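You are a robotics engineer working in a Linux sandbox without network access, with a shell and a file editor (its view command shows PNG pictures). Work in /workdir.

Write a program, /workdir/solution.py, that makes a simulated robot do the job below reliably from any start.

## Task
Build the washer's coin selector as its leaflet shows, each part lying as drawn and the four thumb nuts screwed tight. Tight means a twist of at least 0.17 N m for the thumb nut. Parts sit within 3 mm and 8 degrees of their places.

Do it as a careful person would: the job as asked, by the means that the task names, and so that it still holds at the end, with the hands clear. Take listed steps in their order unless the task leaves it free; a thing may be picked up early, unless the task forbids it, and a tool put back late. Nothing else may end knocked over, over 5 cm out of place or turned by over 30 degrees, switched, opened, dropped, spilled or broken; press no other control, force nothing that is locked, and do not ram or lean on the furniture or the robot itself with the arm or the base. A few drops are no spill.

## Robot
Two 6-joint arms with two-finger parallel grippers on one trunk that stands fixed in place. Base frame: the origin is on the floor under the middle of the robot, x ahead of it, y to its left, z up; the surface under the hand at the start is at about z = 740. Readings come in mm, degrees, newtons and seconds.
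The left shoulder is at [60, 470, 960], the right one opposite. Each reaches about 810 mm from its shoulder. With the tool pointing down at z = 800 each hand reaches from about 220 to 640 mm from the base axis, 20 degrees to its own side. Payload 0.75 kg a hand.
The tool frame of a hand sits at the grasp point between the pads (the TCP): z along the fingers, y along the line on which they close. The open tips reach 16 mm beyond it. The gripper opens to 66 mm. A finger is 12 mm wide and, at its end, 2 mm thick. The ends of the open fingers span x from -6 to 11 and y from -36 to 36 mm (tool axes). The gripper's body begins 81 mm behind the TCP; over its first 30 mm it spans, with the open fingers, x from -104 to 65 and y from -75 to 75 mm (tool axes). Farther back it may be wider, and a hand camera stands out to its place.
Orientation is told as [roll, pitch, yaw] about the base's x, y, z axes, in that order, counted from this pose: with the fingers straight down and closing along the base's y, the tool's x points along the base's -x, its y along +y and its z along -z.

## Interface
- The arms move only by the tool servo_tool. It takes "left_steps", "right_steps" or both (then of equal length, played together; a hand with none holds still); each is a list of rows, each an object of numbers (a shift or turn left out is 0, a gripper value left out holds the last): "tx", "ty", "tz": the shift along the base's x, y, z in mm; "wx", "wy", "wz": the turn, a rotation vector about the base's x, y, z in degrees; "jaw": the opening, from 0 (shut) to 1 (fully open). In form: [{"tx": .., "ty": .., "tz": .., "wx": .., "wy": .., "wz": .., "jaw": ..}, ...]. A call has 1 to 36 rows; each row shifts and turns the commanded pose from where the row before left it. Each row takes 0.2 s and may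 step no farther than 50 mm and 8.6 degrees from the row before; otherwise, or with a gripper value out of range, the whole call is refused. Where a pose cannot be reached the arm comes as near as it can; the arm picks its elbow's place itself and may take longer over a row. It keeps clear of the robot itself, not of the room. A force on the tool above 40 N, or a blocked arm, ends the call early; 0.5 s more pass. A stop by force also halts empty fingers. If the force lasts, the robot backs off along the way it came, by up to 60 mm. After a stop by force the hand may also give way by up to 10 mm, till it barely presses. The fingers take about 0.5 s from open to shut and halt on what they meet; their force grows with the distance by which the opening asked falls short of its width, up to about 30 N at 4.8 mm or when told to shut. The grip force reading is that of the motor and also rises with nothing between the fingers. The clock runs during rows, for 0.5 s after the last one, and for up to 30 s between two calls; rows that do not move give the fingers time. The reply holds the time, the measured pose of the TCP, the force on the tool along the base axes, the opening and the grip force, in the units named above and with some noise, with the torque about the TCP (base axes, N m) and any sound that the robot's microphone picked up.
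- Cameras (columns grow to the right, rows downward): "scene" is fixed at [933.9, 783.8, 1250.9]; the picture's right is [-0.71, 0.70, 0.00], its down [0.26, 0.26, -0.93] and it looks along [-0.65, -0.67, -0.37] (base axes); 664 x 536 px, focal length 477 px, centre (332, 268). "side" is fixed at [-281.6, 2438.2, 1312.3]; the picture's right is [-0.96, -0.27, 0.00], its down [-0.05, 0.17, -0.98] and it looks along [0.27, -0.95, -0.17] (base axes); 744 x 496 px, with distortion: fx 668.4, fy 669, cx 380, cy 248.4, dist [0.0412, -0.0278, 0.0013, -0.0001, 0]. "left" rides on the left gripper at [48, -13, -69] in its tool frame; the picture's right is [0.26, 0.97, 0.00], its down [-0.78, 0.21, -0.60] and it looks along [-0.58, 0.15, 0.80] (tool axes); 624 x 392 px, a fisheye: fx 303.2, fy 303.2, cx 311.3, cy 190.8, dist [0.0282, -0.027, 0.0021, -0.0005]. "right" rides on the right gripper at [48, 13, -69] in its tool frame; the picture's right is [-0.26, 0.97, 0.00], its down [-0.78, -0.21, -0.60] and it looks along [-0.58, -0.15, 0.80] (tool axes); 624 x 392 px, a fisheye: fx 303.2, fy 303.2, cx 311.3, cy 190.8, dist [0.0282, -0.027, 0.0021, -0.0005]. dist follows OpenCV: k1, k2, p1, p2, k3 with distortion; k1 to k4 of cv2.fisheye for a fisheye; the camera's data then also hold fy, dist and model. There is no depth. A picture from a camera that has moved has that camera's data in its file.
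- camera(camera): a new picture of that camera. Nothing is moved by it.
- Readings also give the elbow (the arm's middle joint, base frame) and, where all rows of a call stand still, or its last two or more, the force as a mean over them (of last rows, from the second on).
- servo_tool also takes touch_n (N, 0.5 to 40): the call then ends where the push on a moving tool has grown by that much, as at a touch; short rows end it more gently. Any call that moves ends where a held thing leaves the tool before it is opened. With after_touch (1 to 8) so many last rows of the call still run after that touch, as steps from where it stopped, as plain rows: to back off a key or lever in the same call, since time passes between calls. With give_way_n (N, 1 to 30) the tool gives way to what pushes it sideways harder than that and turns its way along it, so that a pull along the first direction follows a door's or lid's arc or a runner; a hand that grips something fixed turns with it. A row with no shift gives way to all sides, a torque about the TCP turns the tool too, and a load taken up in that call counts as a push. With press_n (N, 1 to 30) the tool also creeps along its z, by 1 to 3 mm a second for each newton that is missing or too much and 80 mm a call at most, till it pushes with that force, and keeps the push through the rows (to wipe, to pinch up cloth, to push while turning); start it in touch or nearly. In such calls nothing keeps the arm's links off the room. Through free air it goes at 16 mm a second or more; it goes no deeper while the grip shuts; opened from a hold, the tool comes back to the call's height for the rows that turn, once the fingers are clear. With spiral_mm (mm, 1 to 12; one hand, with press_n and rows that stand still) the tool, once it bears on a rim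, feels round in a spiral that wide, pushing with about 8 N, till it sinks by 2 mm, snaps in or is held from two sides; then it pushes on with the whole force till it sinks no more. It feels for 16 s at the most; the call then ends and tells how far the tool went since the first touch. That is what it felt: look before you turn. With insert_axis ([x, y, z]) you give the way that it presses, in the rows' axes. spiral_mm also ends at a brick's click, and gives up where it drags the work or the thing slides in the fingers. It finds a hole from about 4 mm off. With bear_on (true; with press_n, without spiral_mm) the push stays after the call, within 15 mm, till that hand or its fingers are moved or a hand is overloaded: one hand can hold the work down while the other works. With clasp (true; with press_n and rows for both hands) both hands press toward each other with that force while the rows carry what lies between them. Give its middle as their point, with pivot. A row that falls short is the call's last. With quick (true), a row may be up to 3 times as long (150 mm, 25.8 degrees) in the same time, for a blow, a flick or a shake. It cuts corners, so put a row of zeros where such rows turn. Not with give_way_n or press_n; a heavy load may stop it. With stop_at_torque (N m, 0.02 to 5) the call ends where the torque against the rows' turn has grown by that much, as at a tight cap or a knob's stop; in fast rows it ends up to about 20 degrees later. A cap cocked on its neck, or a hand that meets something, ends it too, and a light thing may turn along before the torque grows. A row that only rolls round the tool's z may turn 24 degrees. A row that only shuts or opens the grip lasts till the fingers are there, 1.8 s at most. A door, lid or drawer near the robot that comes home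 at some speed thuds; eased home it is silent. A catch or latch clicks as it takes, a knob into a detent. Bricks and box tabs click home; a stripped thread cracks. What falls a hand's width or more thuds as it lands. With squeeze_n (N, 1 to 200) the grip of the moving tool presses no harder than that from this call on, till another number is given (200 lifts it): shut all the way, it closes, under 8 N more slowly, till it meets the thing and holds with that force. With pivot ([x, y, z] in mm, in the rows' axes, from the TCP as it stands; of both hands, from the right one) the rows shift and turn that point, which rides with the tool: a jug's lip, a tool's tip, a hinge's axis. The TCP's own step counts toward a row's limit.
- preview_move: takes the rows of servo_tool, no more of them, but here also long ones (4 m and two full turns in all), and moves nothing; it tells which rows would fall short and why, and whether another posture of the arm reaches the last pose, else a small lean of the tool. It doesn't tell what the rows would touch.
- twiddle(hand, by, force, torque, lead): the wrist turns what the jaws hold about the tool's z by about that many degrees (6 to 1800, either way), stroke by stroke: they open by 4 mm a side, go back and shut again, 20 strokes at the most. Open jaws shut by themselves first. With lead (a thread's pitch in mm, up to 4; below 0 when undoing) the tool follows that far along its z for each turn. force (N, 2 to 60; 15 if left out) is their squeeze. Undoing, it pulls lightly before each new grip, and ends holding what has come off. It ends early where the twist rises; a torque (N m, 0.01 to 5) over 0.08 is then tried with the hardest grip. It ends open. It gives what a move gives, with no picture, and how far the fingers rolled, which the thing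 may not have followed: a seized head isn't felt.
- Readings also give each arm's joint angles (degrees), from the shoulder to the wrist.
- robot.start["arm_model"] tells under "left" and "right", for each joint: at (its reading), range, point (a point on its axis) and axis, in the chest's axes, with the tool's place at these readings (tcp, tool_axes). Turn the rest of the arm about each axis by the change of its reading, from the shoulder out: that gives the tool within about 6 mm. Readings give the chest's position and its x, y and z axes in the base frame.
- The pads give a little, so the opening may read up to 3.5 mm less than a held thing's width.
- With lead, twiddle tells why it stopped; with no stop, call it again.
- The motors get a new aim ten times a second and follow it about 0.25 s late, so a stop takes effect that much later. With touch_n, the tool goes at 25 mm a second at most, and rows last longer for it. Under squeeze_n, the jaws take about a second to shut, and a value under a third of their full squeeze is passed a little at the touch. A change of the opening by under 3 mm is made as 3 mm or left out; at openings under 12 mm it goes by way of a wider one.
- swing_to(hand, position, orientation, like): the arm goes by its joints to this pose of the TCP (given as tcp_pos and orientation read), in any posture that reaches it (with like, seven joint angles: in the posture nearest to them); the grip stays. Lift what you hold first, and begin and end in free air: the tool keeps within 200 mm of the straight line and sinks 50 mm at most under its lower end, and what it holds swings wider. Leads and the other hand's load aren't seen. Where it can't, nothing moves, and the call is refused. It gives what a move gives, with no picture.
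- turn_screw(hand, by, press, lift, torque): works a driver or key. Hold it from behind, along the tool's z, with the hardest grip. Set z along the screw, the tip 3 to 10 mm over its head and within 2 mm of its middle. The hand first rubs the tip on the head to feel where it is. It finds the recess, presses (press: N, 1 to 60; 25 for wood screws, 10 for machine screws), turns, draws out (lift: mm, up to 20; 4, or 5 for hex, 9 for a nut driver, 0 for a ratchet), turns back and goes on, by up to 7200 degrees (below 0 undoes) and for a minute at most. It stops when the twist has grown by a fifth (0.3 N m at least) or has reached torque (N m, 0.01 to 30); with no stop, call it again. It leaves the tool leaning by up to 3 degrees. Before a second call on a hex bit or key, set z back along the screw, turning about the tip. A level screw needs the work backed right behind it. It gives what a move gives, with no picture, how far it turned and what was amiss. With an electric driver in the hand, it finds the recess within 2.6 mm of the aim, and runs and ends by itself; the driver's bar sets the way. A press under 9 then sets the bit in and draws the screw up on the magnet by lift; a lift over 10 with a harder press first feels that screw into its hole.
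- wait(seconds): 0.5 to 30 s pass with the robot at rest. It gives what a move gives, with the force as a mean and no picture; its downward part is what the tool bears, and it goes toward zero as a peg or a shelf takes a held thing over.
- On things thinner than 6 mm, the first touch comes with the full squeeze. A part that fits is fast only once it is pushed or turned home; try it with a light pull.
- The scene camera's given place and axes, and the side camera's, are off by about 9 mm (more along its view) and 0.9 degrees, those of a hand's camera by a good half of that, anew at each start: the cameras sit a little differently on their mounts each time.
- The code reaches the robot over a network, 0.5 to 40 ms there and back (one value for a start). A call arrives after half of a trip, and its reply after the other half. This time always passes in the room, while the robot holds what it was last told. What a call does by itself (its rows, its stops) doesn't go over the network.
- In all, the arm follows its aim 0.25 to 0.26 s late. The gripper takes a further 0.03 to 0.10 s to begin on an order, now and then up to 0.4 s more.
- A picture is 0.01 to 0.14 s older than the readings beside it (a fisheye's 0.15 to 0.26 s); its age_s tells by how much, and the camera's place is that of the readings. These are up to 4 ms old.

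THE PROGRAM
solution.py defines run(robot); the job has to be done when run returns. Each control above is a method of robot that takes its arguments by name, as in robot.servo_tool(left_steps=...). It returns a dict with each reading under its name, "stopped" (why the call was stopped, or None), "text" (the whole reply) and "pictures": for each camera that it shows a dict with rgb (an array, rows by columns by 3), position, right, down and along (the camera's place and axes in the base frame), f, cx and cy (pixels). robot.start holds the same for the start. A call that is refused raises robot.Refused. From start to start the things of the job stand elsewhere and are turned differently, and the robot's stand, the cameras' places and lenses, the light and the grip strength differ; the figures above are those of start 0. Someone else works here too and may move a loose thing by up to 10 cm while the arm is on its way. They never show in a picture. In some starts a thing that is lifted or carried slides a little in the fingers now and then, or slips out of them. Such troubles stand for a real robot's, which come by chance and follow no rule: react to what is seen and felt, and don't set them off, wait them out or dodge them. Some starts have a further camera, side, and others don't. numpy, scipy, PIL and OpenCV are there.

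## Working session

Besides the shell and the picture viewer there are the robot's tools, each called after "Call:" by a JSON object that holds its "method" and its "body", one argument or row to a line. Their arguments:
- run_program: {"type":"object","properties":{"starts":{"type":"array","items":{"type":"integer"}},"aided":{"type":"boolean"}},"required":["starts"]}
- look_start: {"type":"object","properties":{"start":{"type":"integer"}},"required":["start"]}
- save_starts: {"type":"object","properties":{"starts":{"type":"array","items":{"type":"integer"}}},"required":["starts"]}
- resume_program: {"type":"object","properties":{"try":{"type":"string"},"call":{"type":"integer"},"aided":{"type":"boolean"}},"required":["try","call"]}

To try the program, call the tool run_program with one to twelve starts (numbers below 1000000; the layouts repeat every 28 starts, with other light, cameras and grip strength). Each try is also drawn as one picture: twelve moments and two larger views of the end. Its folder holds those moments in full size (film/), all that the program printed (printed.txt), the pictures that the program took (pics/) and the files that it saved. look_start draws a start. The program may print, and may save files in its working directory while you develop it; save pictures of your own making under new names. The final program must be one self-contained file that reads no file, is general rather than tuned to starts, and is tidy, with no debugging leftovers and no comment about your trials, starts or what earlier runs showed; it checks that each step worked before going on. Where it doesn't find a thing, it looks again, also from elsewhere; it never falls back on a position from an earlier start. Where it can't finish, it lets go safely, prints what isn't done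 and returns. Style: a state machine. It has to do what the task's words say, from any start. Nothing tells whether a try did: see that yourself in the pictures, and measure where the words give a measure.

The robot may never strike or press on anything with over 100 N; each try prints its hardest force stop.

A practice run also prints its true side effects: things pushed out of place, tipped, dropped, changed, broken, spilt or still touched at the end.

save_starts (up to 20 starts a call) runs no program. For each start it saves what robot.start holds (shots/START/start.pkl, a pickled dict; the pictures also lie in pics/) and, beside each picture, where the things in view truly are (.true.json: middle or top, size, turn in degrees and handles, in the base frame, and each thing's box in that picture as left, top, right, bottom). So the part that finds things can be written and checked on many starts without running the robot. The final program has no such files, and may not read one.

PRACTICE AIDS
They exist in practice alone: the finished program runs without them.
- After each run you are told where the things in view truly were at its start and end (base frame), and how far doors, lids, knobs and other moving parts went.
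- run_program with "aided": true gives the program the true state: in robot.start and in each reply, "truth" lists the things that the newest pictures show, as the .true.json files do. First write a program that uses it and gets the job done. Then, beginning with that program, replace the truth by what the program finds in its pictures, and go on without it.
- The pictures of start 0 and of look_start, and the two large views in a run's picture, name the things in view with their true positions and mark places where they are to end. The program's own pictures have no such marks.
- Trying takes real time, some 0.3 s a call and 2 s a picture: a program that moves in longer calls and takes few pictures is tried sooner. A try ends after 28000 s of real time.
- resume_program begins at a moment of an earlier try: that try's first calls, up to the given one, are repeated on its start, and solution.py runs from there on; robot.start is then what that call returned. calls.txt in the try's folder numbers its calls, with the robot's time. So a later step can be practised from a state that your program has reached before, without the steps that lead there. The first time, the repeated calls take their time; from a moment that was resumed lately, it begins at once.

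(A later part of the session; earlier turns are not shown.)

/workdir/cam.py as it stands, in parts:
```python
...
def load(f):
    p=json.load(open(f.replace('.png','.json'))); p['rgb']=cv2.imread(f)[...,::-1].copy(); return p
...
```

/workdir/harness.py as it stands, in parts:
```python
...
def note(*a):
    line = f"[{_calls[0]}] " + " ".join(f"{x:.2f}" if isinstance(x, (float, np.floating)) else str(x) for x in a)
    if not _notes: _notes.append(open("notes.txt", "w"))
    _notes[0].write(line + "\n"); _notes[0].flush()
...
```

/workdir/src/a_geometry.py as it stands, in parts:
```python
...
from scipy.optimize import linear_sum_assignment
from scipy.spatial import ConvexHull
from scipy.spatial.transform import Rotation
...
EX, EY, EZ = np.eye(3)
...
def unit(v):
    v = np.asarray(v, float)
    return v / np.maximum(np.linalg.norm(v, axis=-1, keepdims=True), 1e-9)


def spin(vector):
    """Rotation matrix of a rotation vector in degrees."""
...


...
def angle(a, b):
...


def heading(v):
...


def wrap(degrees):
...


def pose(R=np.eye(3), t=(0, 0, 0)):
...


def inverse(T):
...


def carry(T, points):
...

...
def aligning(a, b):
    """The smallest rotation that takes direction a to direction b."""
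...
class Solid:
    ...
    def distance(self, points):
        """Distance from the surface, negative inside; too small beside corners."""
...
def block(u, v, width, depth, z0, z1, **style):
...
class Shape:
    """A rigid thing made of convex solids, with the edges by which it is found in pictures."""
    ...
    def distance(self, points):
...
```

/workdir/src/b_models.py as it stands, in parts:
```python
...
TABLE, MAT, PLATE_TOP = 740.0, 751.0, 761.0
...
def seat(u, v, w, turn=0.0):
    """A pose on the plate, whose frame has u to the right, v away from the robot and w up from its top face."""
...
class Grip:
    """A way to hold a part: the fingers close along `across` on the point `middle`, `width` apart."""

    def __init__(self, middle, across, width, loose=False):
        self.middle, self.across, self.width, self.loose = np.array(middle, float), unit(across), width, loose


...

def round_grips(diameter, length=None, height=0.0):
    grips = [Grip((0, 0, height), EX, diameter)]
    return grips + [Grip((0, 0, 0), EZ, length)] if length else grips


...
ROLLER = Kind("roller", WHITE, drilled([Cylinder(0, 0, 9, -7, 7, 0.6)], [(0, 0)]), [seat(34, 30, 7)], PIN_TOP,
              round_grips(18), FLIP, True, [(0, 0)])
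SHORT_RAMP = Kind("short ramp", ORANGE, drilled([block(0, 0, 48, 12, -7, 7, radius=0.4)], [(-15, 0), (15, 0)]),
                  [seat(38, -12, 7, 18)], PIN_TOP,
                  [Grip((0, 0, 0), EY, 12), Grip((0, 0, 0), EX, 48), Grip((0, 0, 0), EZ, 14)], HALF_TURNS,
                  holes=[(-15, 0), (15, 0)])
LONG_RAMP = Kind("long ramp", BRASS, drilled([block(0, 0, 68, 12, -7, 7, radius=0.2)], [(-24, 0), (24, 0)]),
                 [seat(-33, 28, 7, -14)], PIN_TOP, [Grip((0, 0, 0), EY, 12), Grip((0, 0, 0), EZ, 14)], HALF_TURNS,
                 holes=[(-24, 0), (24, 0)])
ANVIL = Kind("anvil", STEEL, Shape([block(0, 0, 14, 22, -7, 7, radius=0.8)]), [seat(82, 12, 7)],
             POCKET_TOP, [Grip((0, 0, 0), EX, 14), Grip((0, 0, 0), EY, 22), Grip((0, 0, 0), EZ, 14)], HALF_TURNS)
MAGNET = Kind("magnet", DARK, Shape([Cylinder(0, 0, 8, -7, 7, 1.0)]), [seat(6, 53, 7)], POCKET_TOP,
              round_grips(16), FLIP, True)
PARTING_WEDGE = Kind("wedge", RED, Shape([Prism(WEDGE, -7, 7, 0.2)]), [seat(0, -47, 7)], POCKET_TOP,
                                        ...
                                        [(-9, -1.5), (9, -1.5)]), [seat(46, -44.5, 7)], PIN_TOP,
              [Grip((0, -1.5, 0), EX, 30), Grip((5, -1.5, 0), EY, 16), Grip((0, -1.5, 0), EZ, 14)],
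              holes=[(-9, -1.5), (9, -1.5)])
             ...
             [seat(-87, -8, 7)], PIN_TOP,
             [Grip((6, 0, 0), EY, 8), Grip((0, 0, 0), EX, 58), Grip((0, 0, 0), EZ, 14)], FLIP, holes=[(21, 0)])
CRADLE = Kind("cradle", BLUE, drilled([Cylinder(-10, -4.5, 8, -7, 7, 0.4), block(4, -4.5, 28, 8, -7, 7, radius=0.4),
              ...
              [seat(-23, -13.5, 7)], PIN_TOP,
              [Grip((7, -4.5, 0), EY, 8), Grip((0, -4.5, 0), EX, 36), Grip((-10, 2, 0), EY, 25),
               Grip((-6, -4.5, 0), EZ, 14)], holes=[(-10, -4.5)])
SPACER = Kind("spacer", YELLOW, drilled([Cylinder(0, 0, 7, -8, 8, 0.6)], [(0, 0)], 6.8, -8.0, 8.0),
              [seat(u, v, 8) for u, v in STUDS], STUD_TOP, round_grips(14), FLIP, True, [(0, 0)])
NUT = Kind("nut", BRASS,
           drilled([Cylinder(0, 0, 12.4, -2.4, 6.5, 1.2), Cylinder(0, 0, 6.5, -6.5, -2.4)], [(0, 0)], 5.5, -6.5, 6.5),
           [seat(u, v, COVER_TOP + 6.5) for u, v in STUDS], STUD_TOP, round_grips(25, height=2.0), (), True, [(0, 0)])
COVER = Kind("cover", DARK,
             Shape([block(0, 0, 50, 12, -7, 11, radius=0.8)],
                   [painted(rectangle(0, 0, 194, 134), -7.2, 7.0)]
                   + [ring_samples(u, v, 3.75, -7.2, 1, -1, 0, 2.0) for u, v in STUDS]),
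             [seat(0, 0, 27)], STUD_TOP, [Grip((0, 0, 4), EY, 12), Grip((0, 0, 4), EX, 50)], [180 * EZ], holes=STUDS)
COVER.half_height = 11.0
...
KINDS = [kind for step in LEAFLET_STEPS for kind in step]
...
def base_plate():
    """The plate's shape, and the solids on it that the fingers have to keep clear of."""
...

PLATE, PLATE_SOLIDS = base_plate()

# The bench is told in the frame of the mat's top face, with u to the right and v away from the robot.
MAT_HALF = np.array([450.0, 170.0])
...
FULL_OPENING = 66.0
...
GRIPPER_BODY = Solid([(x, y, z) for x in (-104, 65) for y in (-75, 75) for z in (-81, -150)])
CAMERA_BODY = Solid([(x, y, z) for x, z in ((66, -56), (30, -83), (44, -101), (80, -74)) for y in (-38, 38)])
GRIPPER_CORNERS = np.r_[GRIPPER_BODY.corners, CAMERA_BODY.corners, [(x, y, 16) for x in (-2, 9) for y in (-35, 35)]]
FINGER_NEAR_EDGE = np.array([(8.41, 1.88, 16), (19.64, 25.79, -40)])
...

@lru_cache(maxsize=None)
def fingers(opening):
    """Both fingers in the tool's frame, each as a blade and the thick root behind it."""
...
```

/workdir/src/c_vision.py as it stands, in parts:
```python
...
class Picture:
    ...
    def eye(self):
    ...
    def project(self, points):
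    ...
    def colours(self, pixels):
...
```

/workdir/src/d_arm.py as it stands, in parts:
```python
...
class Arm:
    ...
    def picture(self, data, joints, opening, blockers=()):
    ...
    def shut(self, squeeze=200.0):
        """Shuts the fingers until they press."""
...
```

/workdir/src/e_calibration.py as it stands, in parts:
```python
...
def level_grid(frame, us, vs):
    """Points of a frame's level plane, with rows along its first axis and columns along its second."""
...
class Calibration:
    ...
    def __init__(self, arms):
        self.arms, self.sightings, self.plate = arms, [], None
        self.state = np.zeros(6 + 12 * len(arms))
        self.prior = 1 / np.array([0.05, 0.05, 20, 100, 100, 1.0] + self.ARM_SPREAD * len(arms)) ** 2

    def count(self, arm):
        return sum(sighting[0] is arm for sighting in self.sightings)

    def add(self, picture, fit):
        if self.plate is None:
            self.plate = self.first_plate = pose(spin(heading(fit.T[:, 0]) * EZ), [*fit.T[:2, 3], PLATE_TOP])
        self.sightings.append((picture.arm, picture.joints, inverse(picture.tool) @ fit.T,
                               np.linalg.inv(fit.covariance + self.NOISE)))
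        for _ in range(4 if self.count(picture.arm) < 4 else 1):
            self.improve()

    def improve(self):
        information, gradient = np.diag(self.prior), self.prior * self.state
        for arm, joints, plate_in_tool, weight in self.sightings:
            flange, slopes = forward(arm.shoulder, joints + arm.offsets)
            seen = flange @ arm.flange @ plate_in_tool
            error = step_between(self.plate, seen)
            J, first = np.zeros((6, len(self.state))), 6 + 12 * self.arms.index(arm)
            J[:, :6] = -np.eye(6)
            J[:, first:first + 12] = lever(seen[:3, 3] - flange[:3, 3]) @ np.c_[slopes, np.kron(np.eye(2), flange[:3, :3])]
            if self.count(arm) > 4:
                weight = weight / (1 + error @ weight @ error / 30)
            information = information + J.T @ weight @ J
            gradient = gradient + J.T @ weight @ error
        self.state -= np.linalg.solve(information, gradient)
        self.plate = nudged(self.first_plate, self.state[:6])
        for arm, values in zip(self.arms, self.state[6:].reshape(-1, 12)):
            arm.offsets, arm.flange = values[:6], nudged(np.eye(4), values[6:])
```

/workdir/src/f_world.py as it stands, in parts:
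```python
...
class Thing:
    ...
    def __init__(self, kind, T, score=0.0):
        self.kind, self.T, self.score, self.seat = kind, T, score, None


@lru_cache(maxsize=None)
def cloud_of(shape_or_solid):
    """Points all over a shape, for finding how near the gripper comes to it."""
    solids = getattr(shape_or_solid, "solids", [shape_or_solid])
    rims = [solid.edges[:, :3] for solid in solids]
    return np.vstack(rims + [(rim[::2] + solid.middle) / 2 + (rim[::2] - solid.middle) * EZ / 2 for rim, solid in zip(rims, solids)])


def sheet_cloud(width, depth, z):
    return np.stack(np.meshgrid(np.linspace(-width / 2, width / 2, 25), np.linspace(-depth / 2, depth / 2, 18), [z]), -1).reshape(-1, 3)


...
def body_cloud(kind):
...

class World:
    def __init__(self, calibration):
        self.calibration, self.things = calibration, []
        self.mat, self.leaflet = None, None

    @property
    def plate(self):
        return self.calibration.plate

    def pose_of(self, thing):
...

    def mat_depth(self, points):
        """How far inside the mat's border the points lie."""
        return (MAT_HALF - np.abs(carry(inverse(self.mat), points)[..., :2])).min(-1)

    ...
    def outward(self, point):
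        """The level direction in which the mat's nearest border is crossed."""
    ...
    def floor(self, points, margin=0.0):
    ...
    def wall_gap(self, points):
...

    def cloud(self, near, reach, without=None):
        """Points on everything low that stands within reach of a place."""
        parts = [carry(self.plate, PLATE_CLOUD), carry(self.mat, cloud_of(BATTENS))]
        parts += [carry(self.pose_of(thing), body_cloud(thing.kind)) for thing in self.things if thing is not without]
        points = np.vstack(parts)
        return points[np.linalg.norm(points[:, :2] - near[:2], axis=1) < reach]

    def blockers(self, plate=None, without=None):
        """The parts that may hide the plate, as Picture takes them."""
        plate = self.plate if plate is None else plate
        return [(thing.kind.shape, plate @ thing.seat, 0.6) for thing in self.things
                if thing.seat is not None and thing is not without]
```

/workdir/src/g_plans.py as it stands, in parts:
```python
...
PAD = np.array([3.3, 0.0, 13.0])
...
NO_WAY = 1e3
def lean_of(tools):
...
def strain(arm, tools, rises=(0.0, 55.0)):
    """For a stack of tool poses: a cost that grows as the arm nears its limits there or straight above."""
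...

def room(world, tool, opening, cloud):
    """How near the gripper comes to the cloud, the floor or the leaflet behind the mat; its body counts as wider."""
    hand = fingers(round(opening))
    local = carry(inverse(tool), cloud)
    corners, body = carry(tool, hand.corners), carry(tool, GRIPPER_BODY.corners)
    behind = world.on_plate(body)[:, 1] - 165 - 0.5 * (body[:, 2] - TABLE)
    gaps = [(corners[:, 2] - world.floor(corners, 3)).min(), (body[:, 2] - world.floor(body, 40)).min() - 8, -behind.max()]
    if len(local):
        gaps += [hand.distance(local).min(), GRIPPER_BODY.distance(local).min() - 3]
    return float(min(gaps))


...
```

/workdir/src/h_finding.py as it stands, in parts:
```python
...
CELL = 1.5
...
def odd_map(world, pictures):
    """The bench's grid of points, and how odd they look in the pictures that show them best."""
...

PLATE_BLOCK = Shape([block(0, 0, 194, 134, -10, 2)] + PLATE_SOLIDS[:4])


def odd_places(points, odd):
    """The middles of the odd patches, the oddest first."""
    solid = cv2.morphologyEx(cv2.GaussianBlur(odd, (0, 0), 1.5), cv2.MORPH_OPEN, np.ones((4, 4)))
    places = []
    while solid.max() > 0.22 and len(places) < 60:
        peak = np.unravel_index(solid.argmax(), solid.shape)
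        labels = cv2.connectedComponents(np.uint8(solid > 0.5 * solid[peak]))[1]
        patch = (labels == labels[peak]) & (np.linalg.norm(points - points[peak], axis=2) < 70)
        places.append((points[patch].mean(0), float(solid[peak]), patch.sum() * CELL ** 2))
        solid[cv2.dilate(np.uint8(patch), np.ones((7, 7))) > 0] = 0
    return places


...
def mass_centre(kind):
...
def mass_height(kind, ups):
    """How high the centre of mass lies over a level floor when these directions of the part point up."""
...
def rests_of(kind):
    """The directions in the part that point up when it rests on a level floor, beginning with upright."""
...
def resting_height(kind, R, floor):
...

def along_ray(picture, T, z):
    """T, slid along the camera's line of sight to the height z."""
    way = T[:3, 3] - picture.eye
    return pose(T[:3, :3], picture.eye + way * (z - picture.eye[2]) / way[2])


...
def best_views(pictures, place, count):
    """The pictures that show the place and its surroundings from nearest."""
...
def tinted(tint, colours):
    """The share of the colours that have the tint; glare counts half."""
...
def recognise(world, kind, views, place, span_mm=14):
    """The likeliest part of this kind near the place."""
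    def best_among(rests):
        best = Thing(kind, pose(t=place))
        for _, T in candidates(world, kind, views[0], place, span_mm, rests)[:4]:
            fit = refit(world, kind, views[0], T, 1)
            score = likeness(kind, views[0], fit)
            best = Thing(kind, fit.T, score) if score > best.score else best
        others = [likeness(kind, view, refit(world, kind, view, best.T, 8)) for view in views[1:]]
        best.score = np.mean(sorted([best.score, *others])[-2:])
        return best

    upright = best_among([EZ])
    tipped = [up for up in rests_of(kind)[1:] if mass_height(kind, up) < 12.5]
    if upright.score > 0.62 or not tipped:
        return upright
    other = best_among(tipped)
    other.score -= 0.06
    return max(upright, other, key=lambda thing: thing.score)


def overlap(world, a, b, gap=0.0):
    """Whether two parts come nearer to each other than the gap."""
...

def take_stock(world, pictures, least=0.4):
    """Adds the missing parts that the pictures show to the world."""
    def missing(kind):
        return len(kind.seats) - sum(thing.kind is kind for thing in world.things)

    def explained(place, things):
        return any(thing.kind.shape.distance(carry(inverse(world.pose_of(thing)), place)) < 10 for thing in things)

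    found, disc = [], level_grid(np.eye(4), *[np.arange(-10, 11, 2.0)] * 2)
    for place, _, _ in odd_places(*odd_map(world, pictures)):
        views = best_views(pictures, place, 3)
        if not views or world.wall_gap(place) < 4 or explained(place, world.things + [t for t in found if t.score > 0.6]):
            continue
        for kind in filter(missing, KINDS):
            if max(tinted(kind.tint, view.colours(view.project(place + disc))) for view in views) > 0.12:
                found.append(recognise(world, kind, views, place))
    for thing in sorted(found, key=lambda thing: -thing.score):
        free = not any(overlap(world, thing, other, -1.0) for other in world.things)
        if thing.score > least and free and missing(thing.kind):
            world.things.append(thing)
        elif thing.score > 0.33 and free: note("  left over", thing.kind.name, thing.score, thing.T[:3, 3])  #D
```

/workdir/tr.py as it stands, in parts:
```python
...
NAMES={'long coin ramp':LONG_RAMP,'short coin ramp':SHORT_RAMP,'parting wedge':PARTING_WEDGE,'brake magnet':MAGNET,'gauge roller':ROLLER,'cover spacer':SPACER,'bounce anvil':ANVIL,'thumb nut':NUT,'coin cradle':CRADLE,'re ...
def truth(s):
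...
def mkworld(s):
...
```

```bash
cd /workdir && python3 - <<'EOF'
p='/workdir/src/h_finding.py';s=open(p).read()
# geometry of resting goes to the world file
a=s.index('@lru_cache(maxsize=None)\ndef mass_centre');b=s.index('def along_ray')
rest=s[a:b];s=s[:a]+s[b:]
s=s.replace('''    if upright.score > 0.62 or not tipped:''','''    if not tipped or upright.score > 0.62 and world.mat_depth(place) > 10:''')
s=s.replace('''PLATE_BLOCK = Shape([block(0, 0, 194, 134, -10, 2)] + PLATE_SOLIDS[:4])


''','')
a=s.index('def take_stock')
s=s[:a]+'''def take_stock(world, pictures, least=0.52):
    """Adds the missing parts that the pictures show to the world. Returns the odd places that stay unexplained."""
    def explained(place):
        return any(thing.kind.shape.distance(carry(inverse(world.pose_of(thing)), place)) < 11 for thing in world.things)

    def accept(things, least):
        for thing in sorted(things, key=lambda thing: -thing.score):
            if thing.score > least and world.missing(thing.kind) and not any(overlap(world, thing, other, -1.0) for other in world.things):
                world.things.append(thing)
                note("  found", thing.kind.name, thing.score, thing.T[:3, 3], "tilt", angle(thing.T[:3, 2], EZ))  #D

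    places = [place for place in odd_places(*odd_map(world, pictures)) if world.wall_gap(place) > 4]
    doubtful, disc = [], level_grid(np.eye(4), *[np.arange(-10, 11, 2.0)] * 2)
    for place in places:
        views = best_views(pictures, place, 3)
        if views and not explained(place):
            kinds = [kind for kind in KINDS if world.missing(kind)
                     and max(tinted(kind.tint, view.colours(view.project(place + disc))) for view in views) > 0.12]
            things = [recognise(world, kind, views, place) for kind in kinds]
            accept(things, 0.66)
            doubtful += things
    accept(doubtful, least)
    return [place for place in places if not explained(place)]
'''
s=s.replace("places.append((points[patch].mean(0), float(solid[peak]), patch.sum() * CELL ** 2))","places.append(points[patch].mean(0))")
open(p,'w').write(s)
p='/workdir/src/f_world.py';s=open(p).read()
s=s.replace("class World:",rest+"class World:")
s=s.replace('''        self.kind, self.T, self.score, self.seat = kind, T, score, None
''','''        self.kind, self.T, self.score, self.seat = kind, T, score, None
        self.is_tight = False


class Load:
    """A part in the fingers, at the pose T in the tool's frame."""

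    def __init__(self, thing, grip, T):
        self.thing, self.grip, self.T = thing, grip, T

    @property
    def corners(self):
        return carry(self.T, self.thing.kind.shape.corners if self.thing.kind is not COVER else body_cloud(COVER)[::3])
''')
s=s.replace('''    def mat_depth(self, points):''','''    def missing(self, kind):
        return len(kind.seats) - sum(thing.kind is kind for thing in self.things)

    def loose(self, kind):
        return [thing for thing in self.things if thing.kind is kind and thing.seat is None]

    def mat_depth(self, points):''')
s=s.replace('''        """The parts that may hide the plate, as Picture takes them."""
        plate = self.plate if plate is None else plate
        return [(thing.kind.shape, plate @ thing.seat, 0.6) for thing in self.things
                if thing.seat is not None and thing is not without]''','''        """The fitted parts, which may hide the plate or each other, as Picture takes them."""
        plate = self.plate if plate is None else plate
        return [(thing.kind.shape, plate @ thing.seat, 0.6) for thing in self.things
                if thing.seat is not None and thing is not without]''')
open(p,'w').write(s)
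p='/workdir/src/b_models.py';s=open(p).read()
s=s.replace('''PLATE, PLATE_SOLIDS = base_plate()
''','''PLATE, PLATE_SOLIDS = base_plate()
PLATE_BLOCK = Shape([], plain=[block(0, 0, 194, 134, -10, 2)] + PLATE_SOLIDS[:4])
''')
s=s.replace('''    def __init__(self, middle, across, width, loose=False):
        self.middle, self.across, self.width, self.loose = np.array(middle, float), unit(across), width, loose
''','''    def __init__(self, middle, across, width, cost=0.0):
        self.middle, self.across, self.width, self.cost = np.array(middle, float), unit(across), width, cost
''')
s=s.replace('''def round_grips(diameter, length=None, height=0.0):
    grips = [Grip((0, 0, height), EX, diameter)]
    return grips + [Grip((0, 0, 0), EZ, length)] if length else grips
''','''def round_grips(diameter, length):
    return [Grip((0, 0, 0), EX, diameter), Grip((0, 0, 0), EZ, length, 0.5)]


def bar_grips(across, width, offsets, height=0.0):
    return [Grip((offset, 0, height), across, width, abs(offset) / 12) for offset in offsets]
''')
for a,b in (("round_grips(18)","round_grips(18, 14)"),("round_grips(16)","round_grips(16, 14)"),("round_grips(14)","round_grips(14, 16)"),
 ("round_grips(25, height=2.0)","[Grip((0, 0, 2), EX, 25), Grip((0, 0, 0), EZ, 13, 0.5)]"),
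 ("[Grip((0, 0, 0), EY, 12), Grip((0, 0, 0), EX, 48), Grip((0, 0, 0), EZ, 14)]","bar_grips(EY, 12, (0, -12, 12)) + bar_grips(EZ, 14, [0]) + [Grip((0, 0, 0), EX, 48, 0.7)]"),
 ("[Grip((0, 0, 0), EY, 12), Grip((0, 0, 0), EZ, 14)]","bar_grips(EY, 12, (0, -12, 12, -22, 22)) + bar_grips(EZ, 14, [0])"),
 ("[Grip((0, 0, 0), EX, 14), Grip((0, 0, 0), EY, 22), Grip((0, 0, 0), EZ, 14)]","[Grip((0, 0, 0), EX, 14), Grip((0, 0, 0), EY, 22, 0.3), Grip((0, 0, 0), EZ, 14)]"),
 ("Grip((5, -1.5, 0), EY, 16)","Grip((5, -1.5, 0), EY, 16, 0.3)"),
 ("[Grip((6, 0, 0), EY, 8), Grip((0, 0, 0), EX, 58), Grip((0, 0, 0), EZ, 14)]","bar_grips(EY, 8, (3, -8)) + [Grip((0, 0, 0), EX, 58, 1.5), Grip((0, 0, 0), EZ, 14)]"),
 ("[Grip((7, -4.5, 0), EY, 8), Grip((0, -4.5, 0), EX, 36), Grip((-10, 2, 0), EY, 25),","[Grip((8, -4.5, 0), EY, 8), Grip((0, -4.5, 0), EX, 36, 0.7), Grip((-10, 0, 0), EY, 25, 0.7),"),
 ("[Grip((0, 0, 4), EY, 12), Grip((0, 0, 4), EX, 50)]","bar_grips(EY, 12, (0, -12, 12), 4) + [Grip((0, 0, 4), EX, 50, 0.3)]")):
    assert a in s,a;s=s.replace(a,b)
s=s.replace('''GRIPPER_CORNERS = np.r_''','''GRIPPER_SKIN = np.array([(x, y, z) for x in np.linspace(-104, 65, 8) for y in np.linspace(-75, 75, 6) for z in (-81, -150)])
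GRIPPER_CORNERS = np.r_''')
open(p,'w').write(s)
p='/workdir/src/e_calibration.py';s=open(p).read()
s=s.replace('''        self.arms, self.sightings, self.plate = arms, [], None
        self.state = np.zeros(6 + 12 * len(arms))
        self.prior = 1 / np.array([0.05, 0.05, 20, 100, 100, 1.0] + self.ARM_SPREAD * len(arms)) ** 2

    def count(self, arm):
        return sum(sighting[0] is arm for sighting in self.sightings)
''','''        self.arms, self.sightings, self.plate = arms, [], None
        self.counts = {arm.side: 0 for arm in arms}
        self.state, self.prior_state = np.zeros((2, 6 + 12 * len(arms)))
        self.information = self.prior = np.diag(np.array([0.05, 0.05, 20, 100, 100, 1.0] + self.ARM_SPREAD * len(arms)) ** -2)

    def loosen(self):
        """Allows for the plate having been pushed since it was last seen."""
        covariance = np.linalg.inv(self.information)
        covariance[2:5, 2:5] += np.diag([5.0, 20.0, 20.0]) ** 2
        self.sightings, self.prior_state, self.prior = [], self.state.copy(), np.linalg.inv(covariance)
''')
s=s.replace('''        for _ in range(4 if self.count(picture.arm) < 4 else 1):''','''        self.counts[picture.arm.side] += 1
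        for _ in range(3):''')
s=s.replace("information, gradient = np.diag(self.prior), self.prior * self.state","information, gradient = self.prior, self.prior @ (self.state - self.prior_state)")
s=s.replace("if self.count(arm) > 4:","if self.counts[arm.side] > 4 and len(self.sightings) > 1:")
s=s.replace('''        self.state -= np.linalg.solve(information, gradient)
''','''        self.state, self.information = self.state - np.linalg.solve(information, gradient), information
''')
open(p,'w').write(s)

p='/workdir/src/g_plans.py';s=open(p).read()
a=s.index('def room(')
s=s[:a]+'''def way_up(tool):
    """The steepest way along which open fingers leave a part without sweeping sideways."""
    return unit(EZ - tool[:3, 1] * tool[2, 1])


def gripper_points(opening):
    return np.r_[fingers(round(opening)).corners, CAMERA_BODY.corners, GRIPPER_SKIN]


def room(world, tool, opening, cloud):
    """How near the gripper comes to the cloud, the floor or the walls; its body and camera count as wider."""
    hand = fingers(round(opening))
    local = carry(inverse(tool), cloud)
    corners, body = carry(tool, hand.corners), carry(tool, np.r_[CAMERA_BODY.corners, GRIPPER_SKIN])
    gaps = [(corners[:, 2] - world.floor(corners, 3)).min() + 1, (body[:, 2] - world.floor(body, 25)).min() - 4,
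            world.wall_gap(corners), world.wall_gap(body) - 3]
    if len(local):
        gaps += [hand.distance(local).min(), GRIPPER_BODY.distance(local).min() - 3, CAMERA_BODY.distance(local).min() - 3]
    return float(min(gaps))


def crowding(gap):
    return NO_WAY if gap < 0.5 else 6 * max(0.0, 1 - gap / 4) ** 2


class Hold:
    """A grip with the tool's pose in the part's frame."""

    def __init__(self, grip, tool, cost=0.0):
        self.grip, self.tool, self.cost = grip, tool, cost

    def fits(self, kind):
        """Whether the fingers can shut on the grip without meeting the rest of the part first."""
        return fingers(round(self.grip.width + 2)).distance(carry(inverse(self.tool), body_cloud(kind))).min() > 0.4


def holds_of(kind, T):
    """The ways to hold a part that lies at T: each level grip, from both sides, with several leans and depths."""
    holds, up = [], T[2, :3]
    for grip in kind.grips:
        if abs(grip.across @ up) > 0.6:
            continue
        down = unit(grip.across * (grip.across @ up) - up)
        for across in (grip.across, -grip.across):
            for lean in range(-45, 46, 5):
                z = spin(across * lean) @ down
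                R = np.c_[np.cross(across, z), across, z]
                for lift, cost in ((0.0, 0.0), (2.0, 0.4), (4.0, 1.5)):
                    holds.append(Hold(grip, pose(R, grip.middle - lift * down - R @ PAD), cost + grip.cost))
    return holds


def spins_of(kind, T):
    """T, and for a round part the poses that look the same."""
    return [T @ pose(spin(EZ * turn)) for turn in range(0, 360, 15)] if kind.is_round else [T]


def squared(kind, T):
    """T, with a round part that lies on its side turned until its x axis is level."""
    if kind.is_round and abs(T[2, 2]) < 0.75:
        x = unit(np.cross(T[:3, 2], EZ))
        return pose(np.c_[x, np.cross(T[:3, 2], x), T[:3, 2]], T[:3, 3])
    return T


def swung(poses, vectors, pivots):
    """A stack of poses, each turned by its rotation vector about its pivot."""
    R = Rotation.from_rotvec(vectors.reshape(-1, 3), degrees=True).as_matrix().reshape(vectors.shape + (3,))
    result = poses.copy()
    result[..., :3, :3] = R @ poses[..., :3, :3]
    result[..., :3, 3] = np.einsum("...ij,...j->...i", R, poses[..., :3, 3] - pivots) + pivots
    return result


class Stance:
    """One end of a move: the tool's pose, and the opening with which the fingers come or go."""

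    def __init__(self, tool, opening, cost):
        self.tool, self.opening, self.cost = tool, opening, cost


class Site:
    """One end of a move: for each hold, the tool poses that serve there and what they cost."""

    def __init__(self, world, arm, thing, holds, tools, costs, gaps):
        self.world, self.holds, self.gaps = world, holds, gaps
        self.tools = tools.reshape(len(holds), -1, 4, 4)
        self.costs = np.broadcast_to(costs, tools.shape[:-2]).reshape(len(holds), -1).astype(float)
        self.costs[self.tools[..., 2, 2] > -0.5] = NO_WAY
        useful = self.costs < NO_WAY
        self.costs[useful] += strain(arm, self.tools[useful]) + (lean_of(self.tools[useful]) / 22) ** 2
        self.least = self.costs.min(1)
        self.cloud = world.cloud(without=thing)

    def best(self, index, ceiling):
        """The cheapest stance for a hold once the room round the gripper is counted, if it costs under ceiling."""
        found = None
        for variant in np.argsort(self.costs[index])[:12]:
            cost, tool = self.costs[index, variant], self.tools[index, variant]
            for extra, gap in enumerate(self.gaps):
                if cost + 0.7 * extra >= ceiling:
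                    break
                opening = min(self.holds[index].grip.width + gap, FULL_OPENING)
                near = self.cloud[np.abs(self.cloud[:, :2] - tool[:2, 3]).max(1) < (190 if lean_of(tool) > 25 else 70)]
                total = cost + 0.7 * extra + crowding(room(self.world, tool, opening, near))
                if total < ceiling:
                    found, ceiling = Stance(tool, opening, total), total
        return found


def tools_for(holds, poses):
    return np.array(poses)[None] @ np.array([hold.tool for hold in holds])[:, None]


def pick_site(world, arm, thing, holds, T):
    """The tool may come a little askew, since the pads square the part as they shut."""
    tools = tools_for(holds, spins_of(thing.kind, T) if abs(T[2, 2]) >= 0.75 else [T])
    tips = np.array([0] if thing.kind.is_round else [0, -4, 4, -8, 8, -12, 12])
    pads, axes = tools[..., :3, 3] + tools[..., :3, :3] @ PAD, unit(np.cross(tools[..., :3, 1], EZ))
    tools = np.stack([swung(tools, axes * tip, pads) for tip in tips], 2)
    return Site(world, arm, thing, holds, tools, 0.4 * np.abs(tips), (18, 13, 9))


def seat_site(world, arm, thing, holds, seat):
    kind = thing.kind
    poses = [T for twin in kind.twins for T in spins_of(kind, world.plate @ seat @ twin)]
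    return Site(world, arm, thing, holds, tools_for(holds, poses), 0.0, (8, 5))


def floor_site(world, arm, thing, holds, poses, costs):
    """The part may be let go aslant, if that leaves the tool more upright and the part falls into its rest."""
    kind, poses = thing.kind, np.array(poses)
    tools = tools_for(holds, poses)
    axes = unit(np.cross(tools[..., :3, 2], -EZ))
    slants = [0, 12, 24, 31, 38] if lean_of(tools).min() > 0 and kind is not COVER else [0]
    all_tools, all_costs = [], []
    for slant in slants:
        ups = [np.einsum("pji,hpj->hpi", poses[:, :3, :3], EZ * np.cos(a) - np.cross(axes, EZ) * np.sin(a))
               for a in np.radians([slant, slant + 7, slant + 9])]
        heights = [mass_height(kind, up) for up in ups]
        slanted = swung(tools, axes * slant, carry_each(poses, mass_centre(kind)))
        slanted[..., 2, 3] += heights[0] - mass_height(kind, poses[:, 2, :3])
        all_tools.append(slanted)
        all_costs.append(costs + 0.7 * (slant / 12) ** 2 + NO_WAY * (slant > 0) * (heights[2] < heights[1]))
    return Site(world, arm, thing, holds, np.stack(all_tools, 2), np.stack(all_costs, 2), (8, 5))


def carry_each(poses, point):
    return poses[..., :3, :3] @ point + poses[..., :3, 3]


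class Move:
    def __init__(self, arm, hold, pick, place, to_seat):
        self.arm, self.hold, self.pick, self.place, self.to_seat = arm, hold, pick, place, to_seat
        self.cost = hold.cost + pick.cost + place.cost


def cheapest_move(world, arms, thing, place_site, to_seat, ceiling):
    """The cheapest way to take the thing from where it lies to place_site(arm, holds), or None."""
    T = squared(thing.kind, thing.T)
    holds, best = holds_of(thing.kind, T), None
    for arm in arms if holds else []:
        source = pick_site(world, arm, thing, holds, T)
        if source.least.min() >= ceiling:
            continue
        target = place_site(arm, holds)
        least = source.least + target.least + [hold.cost for hold in holds]
        for index in np.argsort(least)[:150]:
            hold = holds[index]
            if least[index] >= ceiling:
                break
            pick = hold.fits(thing.kind) and source.best(index, ceiling - hold.cost - target.least[index])
            place = pick and target.best(index, ceiling - hold.cost - pick.cost)
            if place:
                best = Move(arm, hold, pick, place, to_seat)
                ceiling = best.cost
    return best


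def free_spots(world, arms, thing):
    """Clear places on the mat for setting a part down: two that both arms reach, and two that suit each arm."""
    kind = thing.kind
    points = level_grid(world.mat, np.arange(-420, 421, 10), np.arange(-145, 141, 10)).reshape(-1, 3)
    cloud = world.cloud(without=thing)[:, :2]
    if kind is COVER:
        clear = cKDTree(cloud / [67, 97]).query(points[:, :2] / [67, 97], p=np.inf)[0] * 67 - 60
    else:
        clear = np.minimum(cKDTree(cloud).query(points[:, :2])[0], world.mat_depth(points) + 8) - kind.shape.reach
    cramped = np.where(clear < 12, NO_WAY, 6 * np.clip(1 - clear / 60, 0, 1) ** 2)
    reaches = np.array([np.linalg.norm((points - arm.shoulder)[:, :2], axis=1) for arm in arms])
    spots = []
    for cost in [np.clip(reaches.max(0) - 560, 0, None) / 25, *(np.abs(reaches - 380) / 60)]:
        cost = cost + cramped
        for _ in range(2):
            if cost.min() < NO_WAY:
                spots.append(points[cost.argmin()])
                cost = cost + NO_WAY * (np.linalg.norm(points - spots[-1], axis=1) < 70)
    return spots


def onward_costs(world, arms, thing, poses, seat):
    """For upright poses of the part on the mat: what it costs to take it from each to its seat."""
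    holds, costs = holds_of(thing.kind, poses[0]), np.full(len(poses), 25.0)
    for arm in arms:
        target = seat_site(world, arm, thing, holds, seat)
        least = target.least + [hold.cost for hold in holds]
        for index in np.argsort(least)[:40]:
            place = least[index] < 25 and holds[index].fits(thing.kind) and target.best(index, 25)
            if place:
                tools = tools_for([holds[index]], [T for upright in poses for T in spins_of(thing.kind, upright)])[0]
                picks = (strain(arm, tools) + (lean_of(tools) / 22) ** 2).reshape(len(poses), -1).min(1)
                costs = np.minimum(costs, picks + place.cost + holds[index].cost)
    return costs


def resting_places(world, arms, thing, seat):
    """Poses in which the part may be set down on its way to the seat, and what the rest of the way costs from each."""
    kind, spots = thing.kind, free_spots(world, arms, thing)
    turns = (0, 180) if kind is COVER else range(0, 360, 30)

    def laid(up):
        return [pose(R, [*spot[:2], resting_height(kind, R, MAT)])
                for spot in spots for R in (spin(EZ * (turn + heading(world.mat[:, 0]))) @ aligning(up, EZ) for turn in turns)]

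    if not spots:
        return [], []
    upright = laid(EZ)
    onward = onward_costs(world, arms, thing, upright, seat)
    flips = [twin for twin in kind.twins if twin[2, 2] < 0][:1]
    poses = upright + [T @ flip for flip in flips for T in upright]
    costs = list(onward) * (1 + len(flips))
    if max((twin[:3, :3] @ thing.T[2, :3])[2] for twin in kind.twins) < 0.75:
        lies = squared(kind, thing.T)[2, :3]
        ups = [lies] if kind.is_round and abs(lies[2]) < 0.75 else \\
            [EY, -EY] if kind.is_round else [twin[:3, :3] @ up for up in rests_of(kind)[1:] for twin in kind.twins]
        for up in ups:
            if abs(up[2]) < 0.5 and mass_height(kind, up) < 13:
                poses += laid(up)
                costs += [onward.min() + 14] * len(upright)
    return poses, np.array(costs)


def plan_move(world, arms, thing, seat, relay_cost=5.0):
    """The next move of the thing: to its seat, or onto the mat where it then lies better. None if there is no way."""
    direct = None
    if abs(thing.T[2, 2]) > 0.993 and (thing.T[2, 2] > 0 or any(twin[2, 2] < 0 for twin in thing.kind.twins)):
        direct = cheapest_move(world, arms, thing, lambda arm, holds: seat_site(world, arm, thing, holds, seat), True, 40)
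    if direct and direct.cost < relay_cost + 2:
        return direct
    poses, costs = resting_places(world, arms, thing, seat)
    if not poses:
        return direct
    return cheapest_move(world, arms, thing, lambda arm, holds: floor_site(world, arm, thing, holds, poses, costs + relay_cost),
                         False, direct.cost if direct else 120) or direct
'''
open(p,'w').write(s)
p='/workdir/src/f_world.py';s=open(p).read()
s=s.replace('''    def cloud(self, near, reach, without=None):
        """Points on everything low that stands within reach of a place."""''','''    def cloud(self, without=None):
        """Points on everything low."""''').replace('''        points = np.vstack(parts)
        return points[np.linalg.norm(points[:, :2] - near[:2], axis=1) < reach]
''','''        return np.vstack(parts)
''')
open(p,'w').write(s)
p='/workdir/src/a_geometry.py';s=open(p).read()
s=s.replace("from scipy.spatial import ConvexHull","from scipy.spatial import ConvexHull, cKDTree")
open(p,'w').write(s)
EOF
python3 -c "
import json,glob
print(json.load(open(glob.glob('/workdir/shots/1/pics/*scene*.true.json')[0]))['things'][:2])
from tr import *
for s in (1,11,2,7,3,4,8,14,17,22,9,12,21,0,15,24):
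    print(s,[(NAMES[t['name']].name,t['yaw'],t['tilt'],t.get('size')) for t in truth(s) if t['tilt']>3])
"
```

```text
[{'name': 'long coin ramp', 'centre': [315.0, -103.0, 758.0], 'size': [68.0, 12.0, 14.0], 'yaw': -119.0, 'tilt': 0, 'foot_top_z': [751.0, 765.0], 'box': [372, 318, 394, 333]}, {'name': 'short coin ramp', 'centre': [504.0, -467.0, 758.0], 'size': [48.0, 12.0, 14.0], 'yaw': 173.0, 'tilt': 0, 'foot_top_z': [751.0, 765.0], 'box': [485, 276, 493, 289]}]
1 [('cradle', 95.0, 90, [36.0, 25.0, 14.0])]
11 [('cradle', 114.0, 90, [36.0, 25.0, 14.0])]
2 [('wedge', -92.0, 90, [26.0, 24.0, 14.0])]
7 [('wedge', -69.0, 90, [26.0, 24.0, 14.0])]
3 [('short ramp', 176.0, 90, [48.0, 12.0, 14.0]), ('cradle', -69.0, 34, [36.0, 25.0, 14.0])]
4 [('spacer', 2.0, 90, [14.0, 14.0, 16.0]), ('nut', 5.0, 20, [25.0, 25.0, 13.0])]
8 [('spacer', -2.0, 90, [14.0, 14.0, 16.0])]
14 [('lever', 90.0, 90, [58.0, 20.0, 14.0]), ('spacer', -177.0, 90, [14.0, 14.0, 16.0])]
17 [('switch', -91.0, 90, [30.0, 19.0, 14.0]), ('spacer', 1.0, 90, [14.0, 14.0, 16.0])]
22 [('lever', 82.0, 90, [58.0, 20.0, 14.0]), ('spacer', 1.0, 90, [14.0, 14.0, 16.0])]
9 [('magnet', -152.0, 17, [16.0, 16.0, 14.0]), ('roller', -89.0, 90, [18.0, 18.0, 14.0])]
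12 [('long ramp', 43.0, 19, [68.0, 12.0, 14.0]), ('wedge', 116.0, 26, [26.0, 24.0, 14.0])]
21 [('long ramp', 128.0, 19, [68.0, 12.0, 14.0]), ('lever', 22.0, 31, [58.0, 20.0, 14.0])]
0 [('long ramp', -151.0, 18, [68.0, 12.0, 14.0])]
15 [('long ramp', -29.0, 11, [68.0, 12.0, 14.0])]
24 [('anvil', 15.0, 17, [14.0, 22.0, 14.0])]
```

```bash
cd /workdir && cat > t8.py <<'EOF'
from tr import *
from multiprocessing import Pool
LEAF={0:(-138,215,-6.8),1:(38,239,6.8),2:(-25,242,-3),4:(-5,248,-6),9:(-48,258,-6),14:(-96,220,-5),18:(-7,237,-7),22:(-46,255,-1)}
def allrests(k): return [t[:3,:3]@r for r in rests_of(k) for t in k.twins]
def full(s):
    w,arms=mkworld(s);c=[t for t in w.things if t.kind is COVER][0].T[:3,3];w.calibration.plate=pose(spin(-90*EZ),[c[0]-55,c[1]-275,761]);w.mat=w.plate@pose(t=(0,-35,-10))
    u,v,a=LEAF.get(s,(-40,262,0));w.leaflet=w.mat@pose(spin(a*EZ)@spin(60*EX),(u,v,-7))
    for th in w.things:
        if th.tilt>60:
            out=w.outward(th.T[:3,3]);c=[]
            for up in allrests(th.kind):
                if abs(up[2])>.3 or abs(resting_height(th.kind,aligning(up,EZ),TABLE)-th.T[2,3])>1.6: continue
                for y in range(0,360,2):
                    R=spin(EZ*y)@aligning(up,EZ)
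                    c.append(((0 if th.kind.is_round else abs(wrap(heading(R[:,0])-heading(th.T[:,0]))))+(1 if th.kind.is_round else .05)*angle(R[:,2],out),R))
            th.T=pose(min(c,key=lambda c:c[0])[1],th.T[:3,3])
        elif th.tilt>3: th.T=pose(spin(np.cross(EZ,w.outward(th.T[:3,3]))*th.tilt)@th.T[:3,:3],th.T[:3,3])
    return w,arms
def job(s):
    w,arms=full(s);out=[];t0=time.time()
    for k in KINDS:
        things=w.loose(k);things.sort(key=lambda t:-t.T[1,3]);seats=sorted(k.seats,key=lambda T:T[0,3])
        for th,seat in zip(things,seats):
            line=[]
            for n in range(4):
                m=plan_move(w,arms,th,seat,5.*(1+n))
                if not m: line.append('NONE');break
                line.append(f"{m.arm.side[0]}{m.cost:.0f}({lean_of(m.pick.tool):.0f},{lean_of(m.place.tool):.0f},w{m.hold.grip.width})")
                if m.to_seat: break
                P=m.place.tool@inverse(m.hold.tool);ups=[EZ,-EZ,unit(P[2,:3]*[1,1,0])] if k.is_round else allrests(k)
                up=max(ups,key=lambda u:u@P[2,:3]);R=aligning(P[:3,:3]@up,EZ)@P[:3,:3];th.T=pose(R,[*P[:2,3],resting_height(k,R,MAT)])
                line[-1]+=f">{P[:2,3].round().astype(int)}s{angle(up,P[2,:3]):.0f}T{angle(R[:,2],EZ):.0f}"
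            if len(line)>1 or not m or m.cost>4.5: out.append(k.name+' '+' '.join(line))
            th.seat=seat
    return f'{s} ({time.time()-t0:.0f}s): '+' | '.join(out)
if __name__=='__main__':
    with Pool(2) as P: print('\n'.join(P.map(job,[int(a) for a in sys.argv[1:]] or range(28))))
EOF
python3 t8.py
```

```text
0 (3s): long ramp r9(17,19,w12)>[325  30]s12T0 r2(20,20,w12) | lever r5(25,25,w8) | cover l5(30,30,w12)
1 (3s): wedge l9(30,30,w24) | lever r5(30,30,w8) | cradle r28(20,22,w36)>[ 435 -410]s0T90 r24(45,45,w36)>[ 435 -410]s0T0 r1(10,10,w36) | cover l5(30,30,w12)
2 (3s): wedge NONE | lever r7(0,0,w8)>[345   0]s0T0 l2(0,0,w58) | cradle r6(0,0,w8)>[345   0]s0T0 l1(0,0,w36) | spacer l6(30,30,w14)
3 (3s): short ramp r18(45,45,w48)>[325 -10]s0T0 r0(0,0,w12) | lever r7(0,0,w8)>[345 -40]s0T0 l2(10,10,w58) | cradle r13(23,40,w36)>[335 -20]s12T0 r1(10,10,w36) | cover l5(30,30,w12)
4 (4s): roller r7(35,35,w18) | short ramp r6(30,30,w48) | long ramp NONE | anvil r7(25,25,w22) | switch r11(35,35,w16)>[325   0]s0T0 l0(0,0,w16) | lever r7(0,0,w8)>[335 -40]s0T0 l2(0,0,w58) | spacer l14(45,45,w14)>[345  10]s0T0 l0(0,0,w14) | nut l7(13,20,w25)>[345  10]s12T0 l0(0,0,w25)
5 (5s): long ramp r6(0,0,w12)>[365 -10]s0T0 l1(10,10,w12) | magnet r9(35,35,w16) | lever r11(20,20,w58)>[365 -10]s0T0 l2(0,0,w58) | cradle r11(30,30,w36)>[365   0]s0T0 l1(0,0,w25)
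6 (7s): long ramp r10(35,35,w12) | magnet r9(35,35,w16) | wedge r5(20,20,w24) | lever r8(15,15,w8)>[395  60]s0T0 l2(10,10,w58) | cradle r12(25,25,w8)>[365   0]s0T0 l3(20,20,w36) | spacer l7(35,35,w14) | cover l6(35,35,w12) | nut NONE
7 (9s): long ramp l5(25,25,w12) | magnet r9(35,35,w16) | wedge l28(30,30,w14)>[395 220]s0T90 l26(0,0,w14)>[395 220]s0T90 l30(0,0,w14)>[395 220]s0T90 l36(0,0,w14)>[395 220]s0T90 | switch r6(35,35,w16) | lever r7(0,0,w8)>[345  10]s0T0 l2(0,0,w58) | spacer l5(35,35,w14)
8 (6s): long ramp NONE | magnet r9(35,35,w16) | lever r7(0,0,w8)>[345  40]s0T0 l2(0,0,w58) | cradle r6(0,0,w8)>[335  30]s0T0 l1(0,0,w36) | spacer l14(45,45,w14)>[325  20]s0T0 l0(5,5,w14) | spacer l6(30,30,w14)
9 (8s): roller r20(35,55,w18)>[325 -30]s0T180 l2(20,20,w18) | long ramp r6(0,0,w12)>[345 -50]s0T0 l1(10,10,w12) | magnet l12(24,25,w16)>[ 335 -100]s12T0 l4(20,20,w16) | lever r7(0,0,w8)>[345 -50]s0T0 l2(5,5,w8) | cradle NONE | spacer l5(35,35,w14)
10 (5s): long ramp r13(28,25,w12) | lever r5(30,30,w8) | spacer NONE | spacer l9(40,40,w14) | cover l5(30,30,w12)
11 (9s): long ramp r10(13,10,w12)>[345  10]s0T0 l1(10,10,w12) | magnet r9(35,35,w16) | wedge r7(10,10,w24)>[345  10]s0T0 l2(0,0,w24) | lever r7(0,0,w8)>[345  10]s0T0 l2(0,0,w58) | cradle l29(31,30,w14)>[345 170]s0T90 l25(0,0,w14)>[345 170]s0T90 l29(45,45,w36)>[355 390]s0T0 l1(0,0,w25) | spacer l5(35,35,w14)
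12 (4s): long ramp NONE | magnet r9(35,35,w16) | wedge NONE | lever r7(5,5,w8)>[345  60]s0T0 l2(0,0,w58) | spacer l5(35,35,w14)
13 (2s): wedge r5(20,20,w24) | lever r7(0,0,w8)>[335 -50]s0T0 l2(5,5,w58) | cradle r8(20,20,w25)>[315  40]s0T0 l1(0,0,w36) | spacer l5(35,35,w14)
14 (5s): lever r17(30,36,w58)>[355  60]s24T180 l2(10,10,w58) | spacer l20(45,45,w14)>[315  40]s0T0 l2(20,20,w14) | cover l5(30,30,w12)
15 (10s): long ramp r12(20,18,w12)>[ 435 -350]s12T0 r2(20,20,w12) | lever r5(30,30,w8) | spacer l5(0,0,w14)>[345 -10]s0T0 r0(5,5,w14) | cover l5(30,30,w12) | nut NONE
16 (5s): magnet r9(35,35,w16) | wedge r16(31,30,w24)>[345  10]s0T0 l2(0,0,w24) | lever r7(0,0,w8)>[345  10]s0T0 l2(0,0,w58)
17 (8s): long ramp r13(0,0,w12)>[ 435 -130]s0T0 r8(35,35,w12) | magnet NONE | switch r22(22,22,w30)>[ 445 -340]s0T90 r20(46,45,w30)>[315 -40]s0T0 r1(10,10,w16) | lever r30(0,0,w8)>[ 435 -130]s0T0 l13(32,30,w8) | spacer l14(45,45,w14)>[345 -10]s0T0 l0(5,5,w14)
18 (4s): roller r6(35,35,w18) | short ramp r5(25,25,w48) | long ramp r34(25,25,w12)>[ 395 -120]s0T0 r35(0,0,w12)>[ 395 -120]s0T0 r40(0,0,w12)>[ 395 -120]s0T0 r45(0,0,w12)>[ 395 -120]s0T0 | anvil r6(25,25,w14) | magnet l7(30,30,w16) | wedge NONE | lever r8(0,0,w8)>[385 -30]s0T0 l2(10,10,w58) | cradle r6(0,0,w8)>[385 -30]s0T0 l1(10,10,w25)
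19 (3s): spacer l5(0,0,w14)>[325  10]s0T0 r0(0,0,w14) | cover l10(30,30,w12)>[ 305 -180]s0T0 r0(0,0,w12)
20 (7s): cover l5(0,0,w12)>[305  30]s0T0 r0(0,0,w12) | nut l8(35,35,w25) | nut NONE
21 (5s): long ramp NONE | lever r9(29,8,w8)>[335 -80]s0T0 l2(10,10,w58) | spacer l5(5,5,w14)>[325  60]s0T0 r0(5,5,w14) | cover l5(30,30,w12)
22 (5s): wedge NONE | lever r18(30,48,w58)>[355   0]s12T180 r2(5,5,w58) | spacer l15(45,45,w14)>[345  10]s0T0 r1(15,15,w14) | cover l5(5,5,w12)>[305  30]s0T0 r0(0,0,w12)
23 (2s): magnet l6(25,25,w16) | wedge NONE | lever r5(30,30,w8)
24 (10s): anvil r7(11,6,w14)>[335 -30]s0T0 r2(0,0,w14) | lever r5(30,30,w8) | spacer l5(0,0,w14)>[335 -30]s0T0 r0(5,5,w14) | cover l5(30,30,w12) | nut NONE
25 (6s): magnet r5(25,25,w16) | lever r7(0,0,w8)>[345  20]s0T0 l2(0,0,w58) | spacer NONE
26 (9s): long ramp r7(20,20,w12)>[345   0]s0T0 l1(10,10,w12) | magnet r9(35,35,w16) | lever r7(0,0,w8)>[345   0]s0T0 l2(0,0,w58) | cradle r6(0,0,w8)>[345   0]s0T0 l1(0,0,w36) | spacer l6(30,30,w14) | spacer NONE
27 (2s): wedge r8(13,5,w24) | lever r5(30,30,w8)
```

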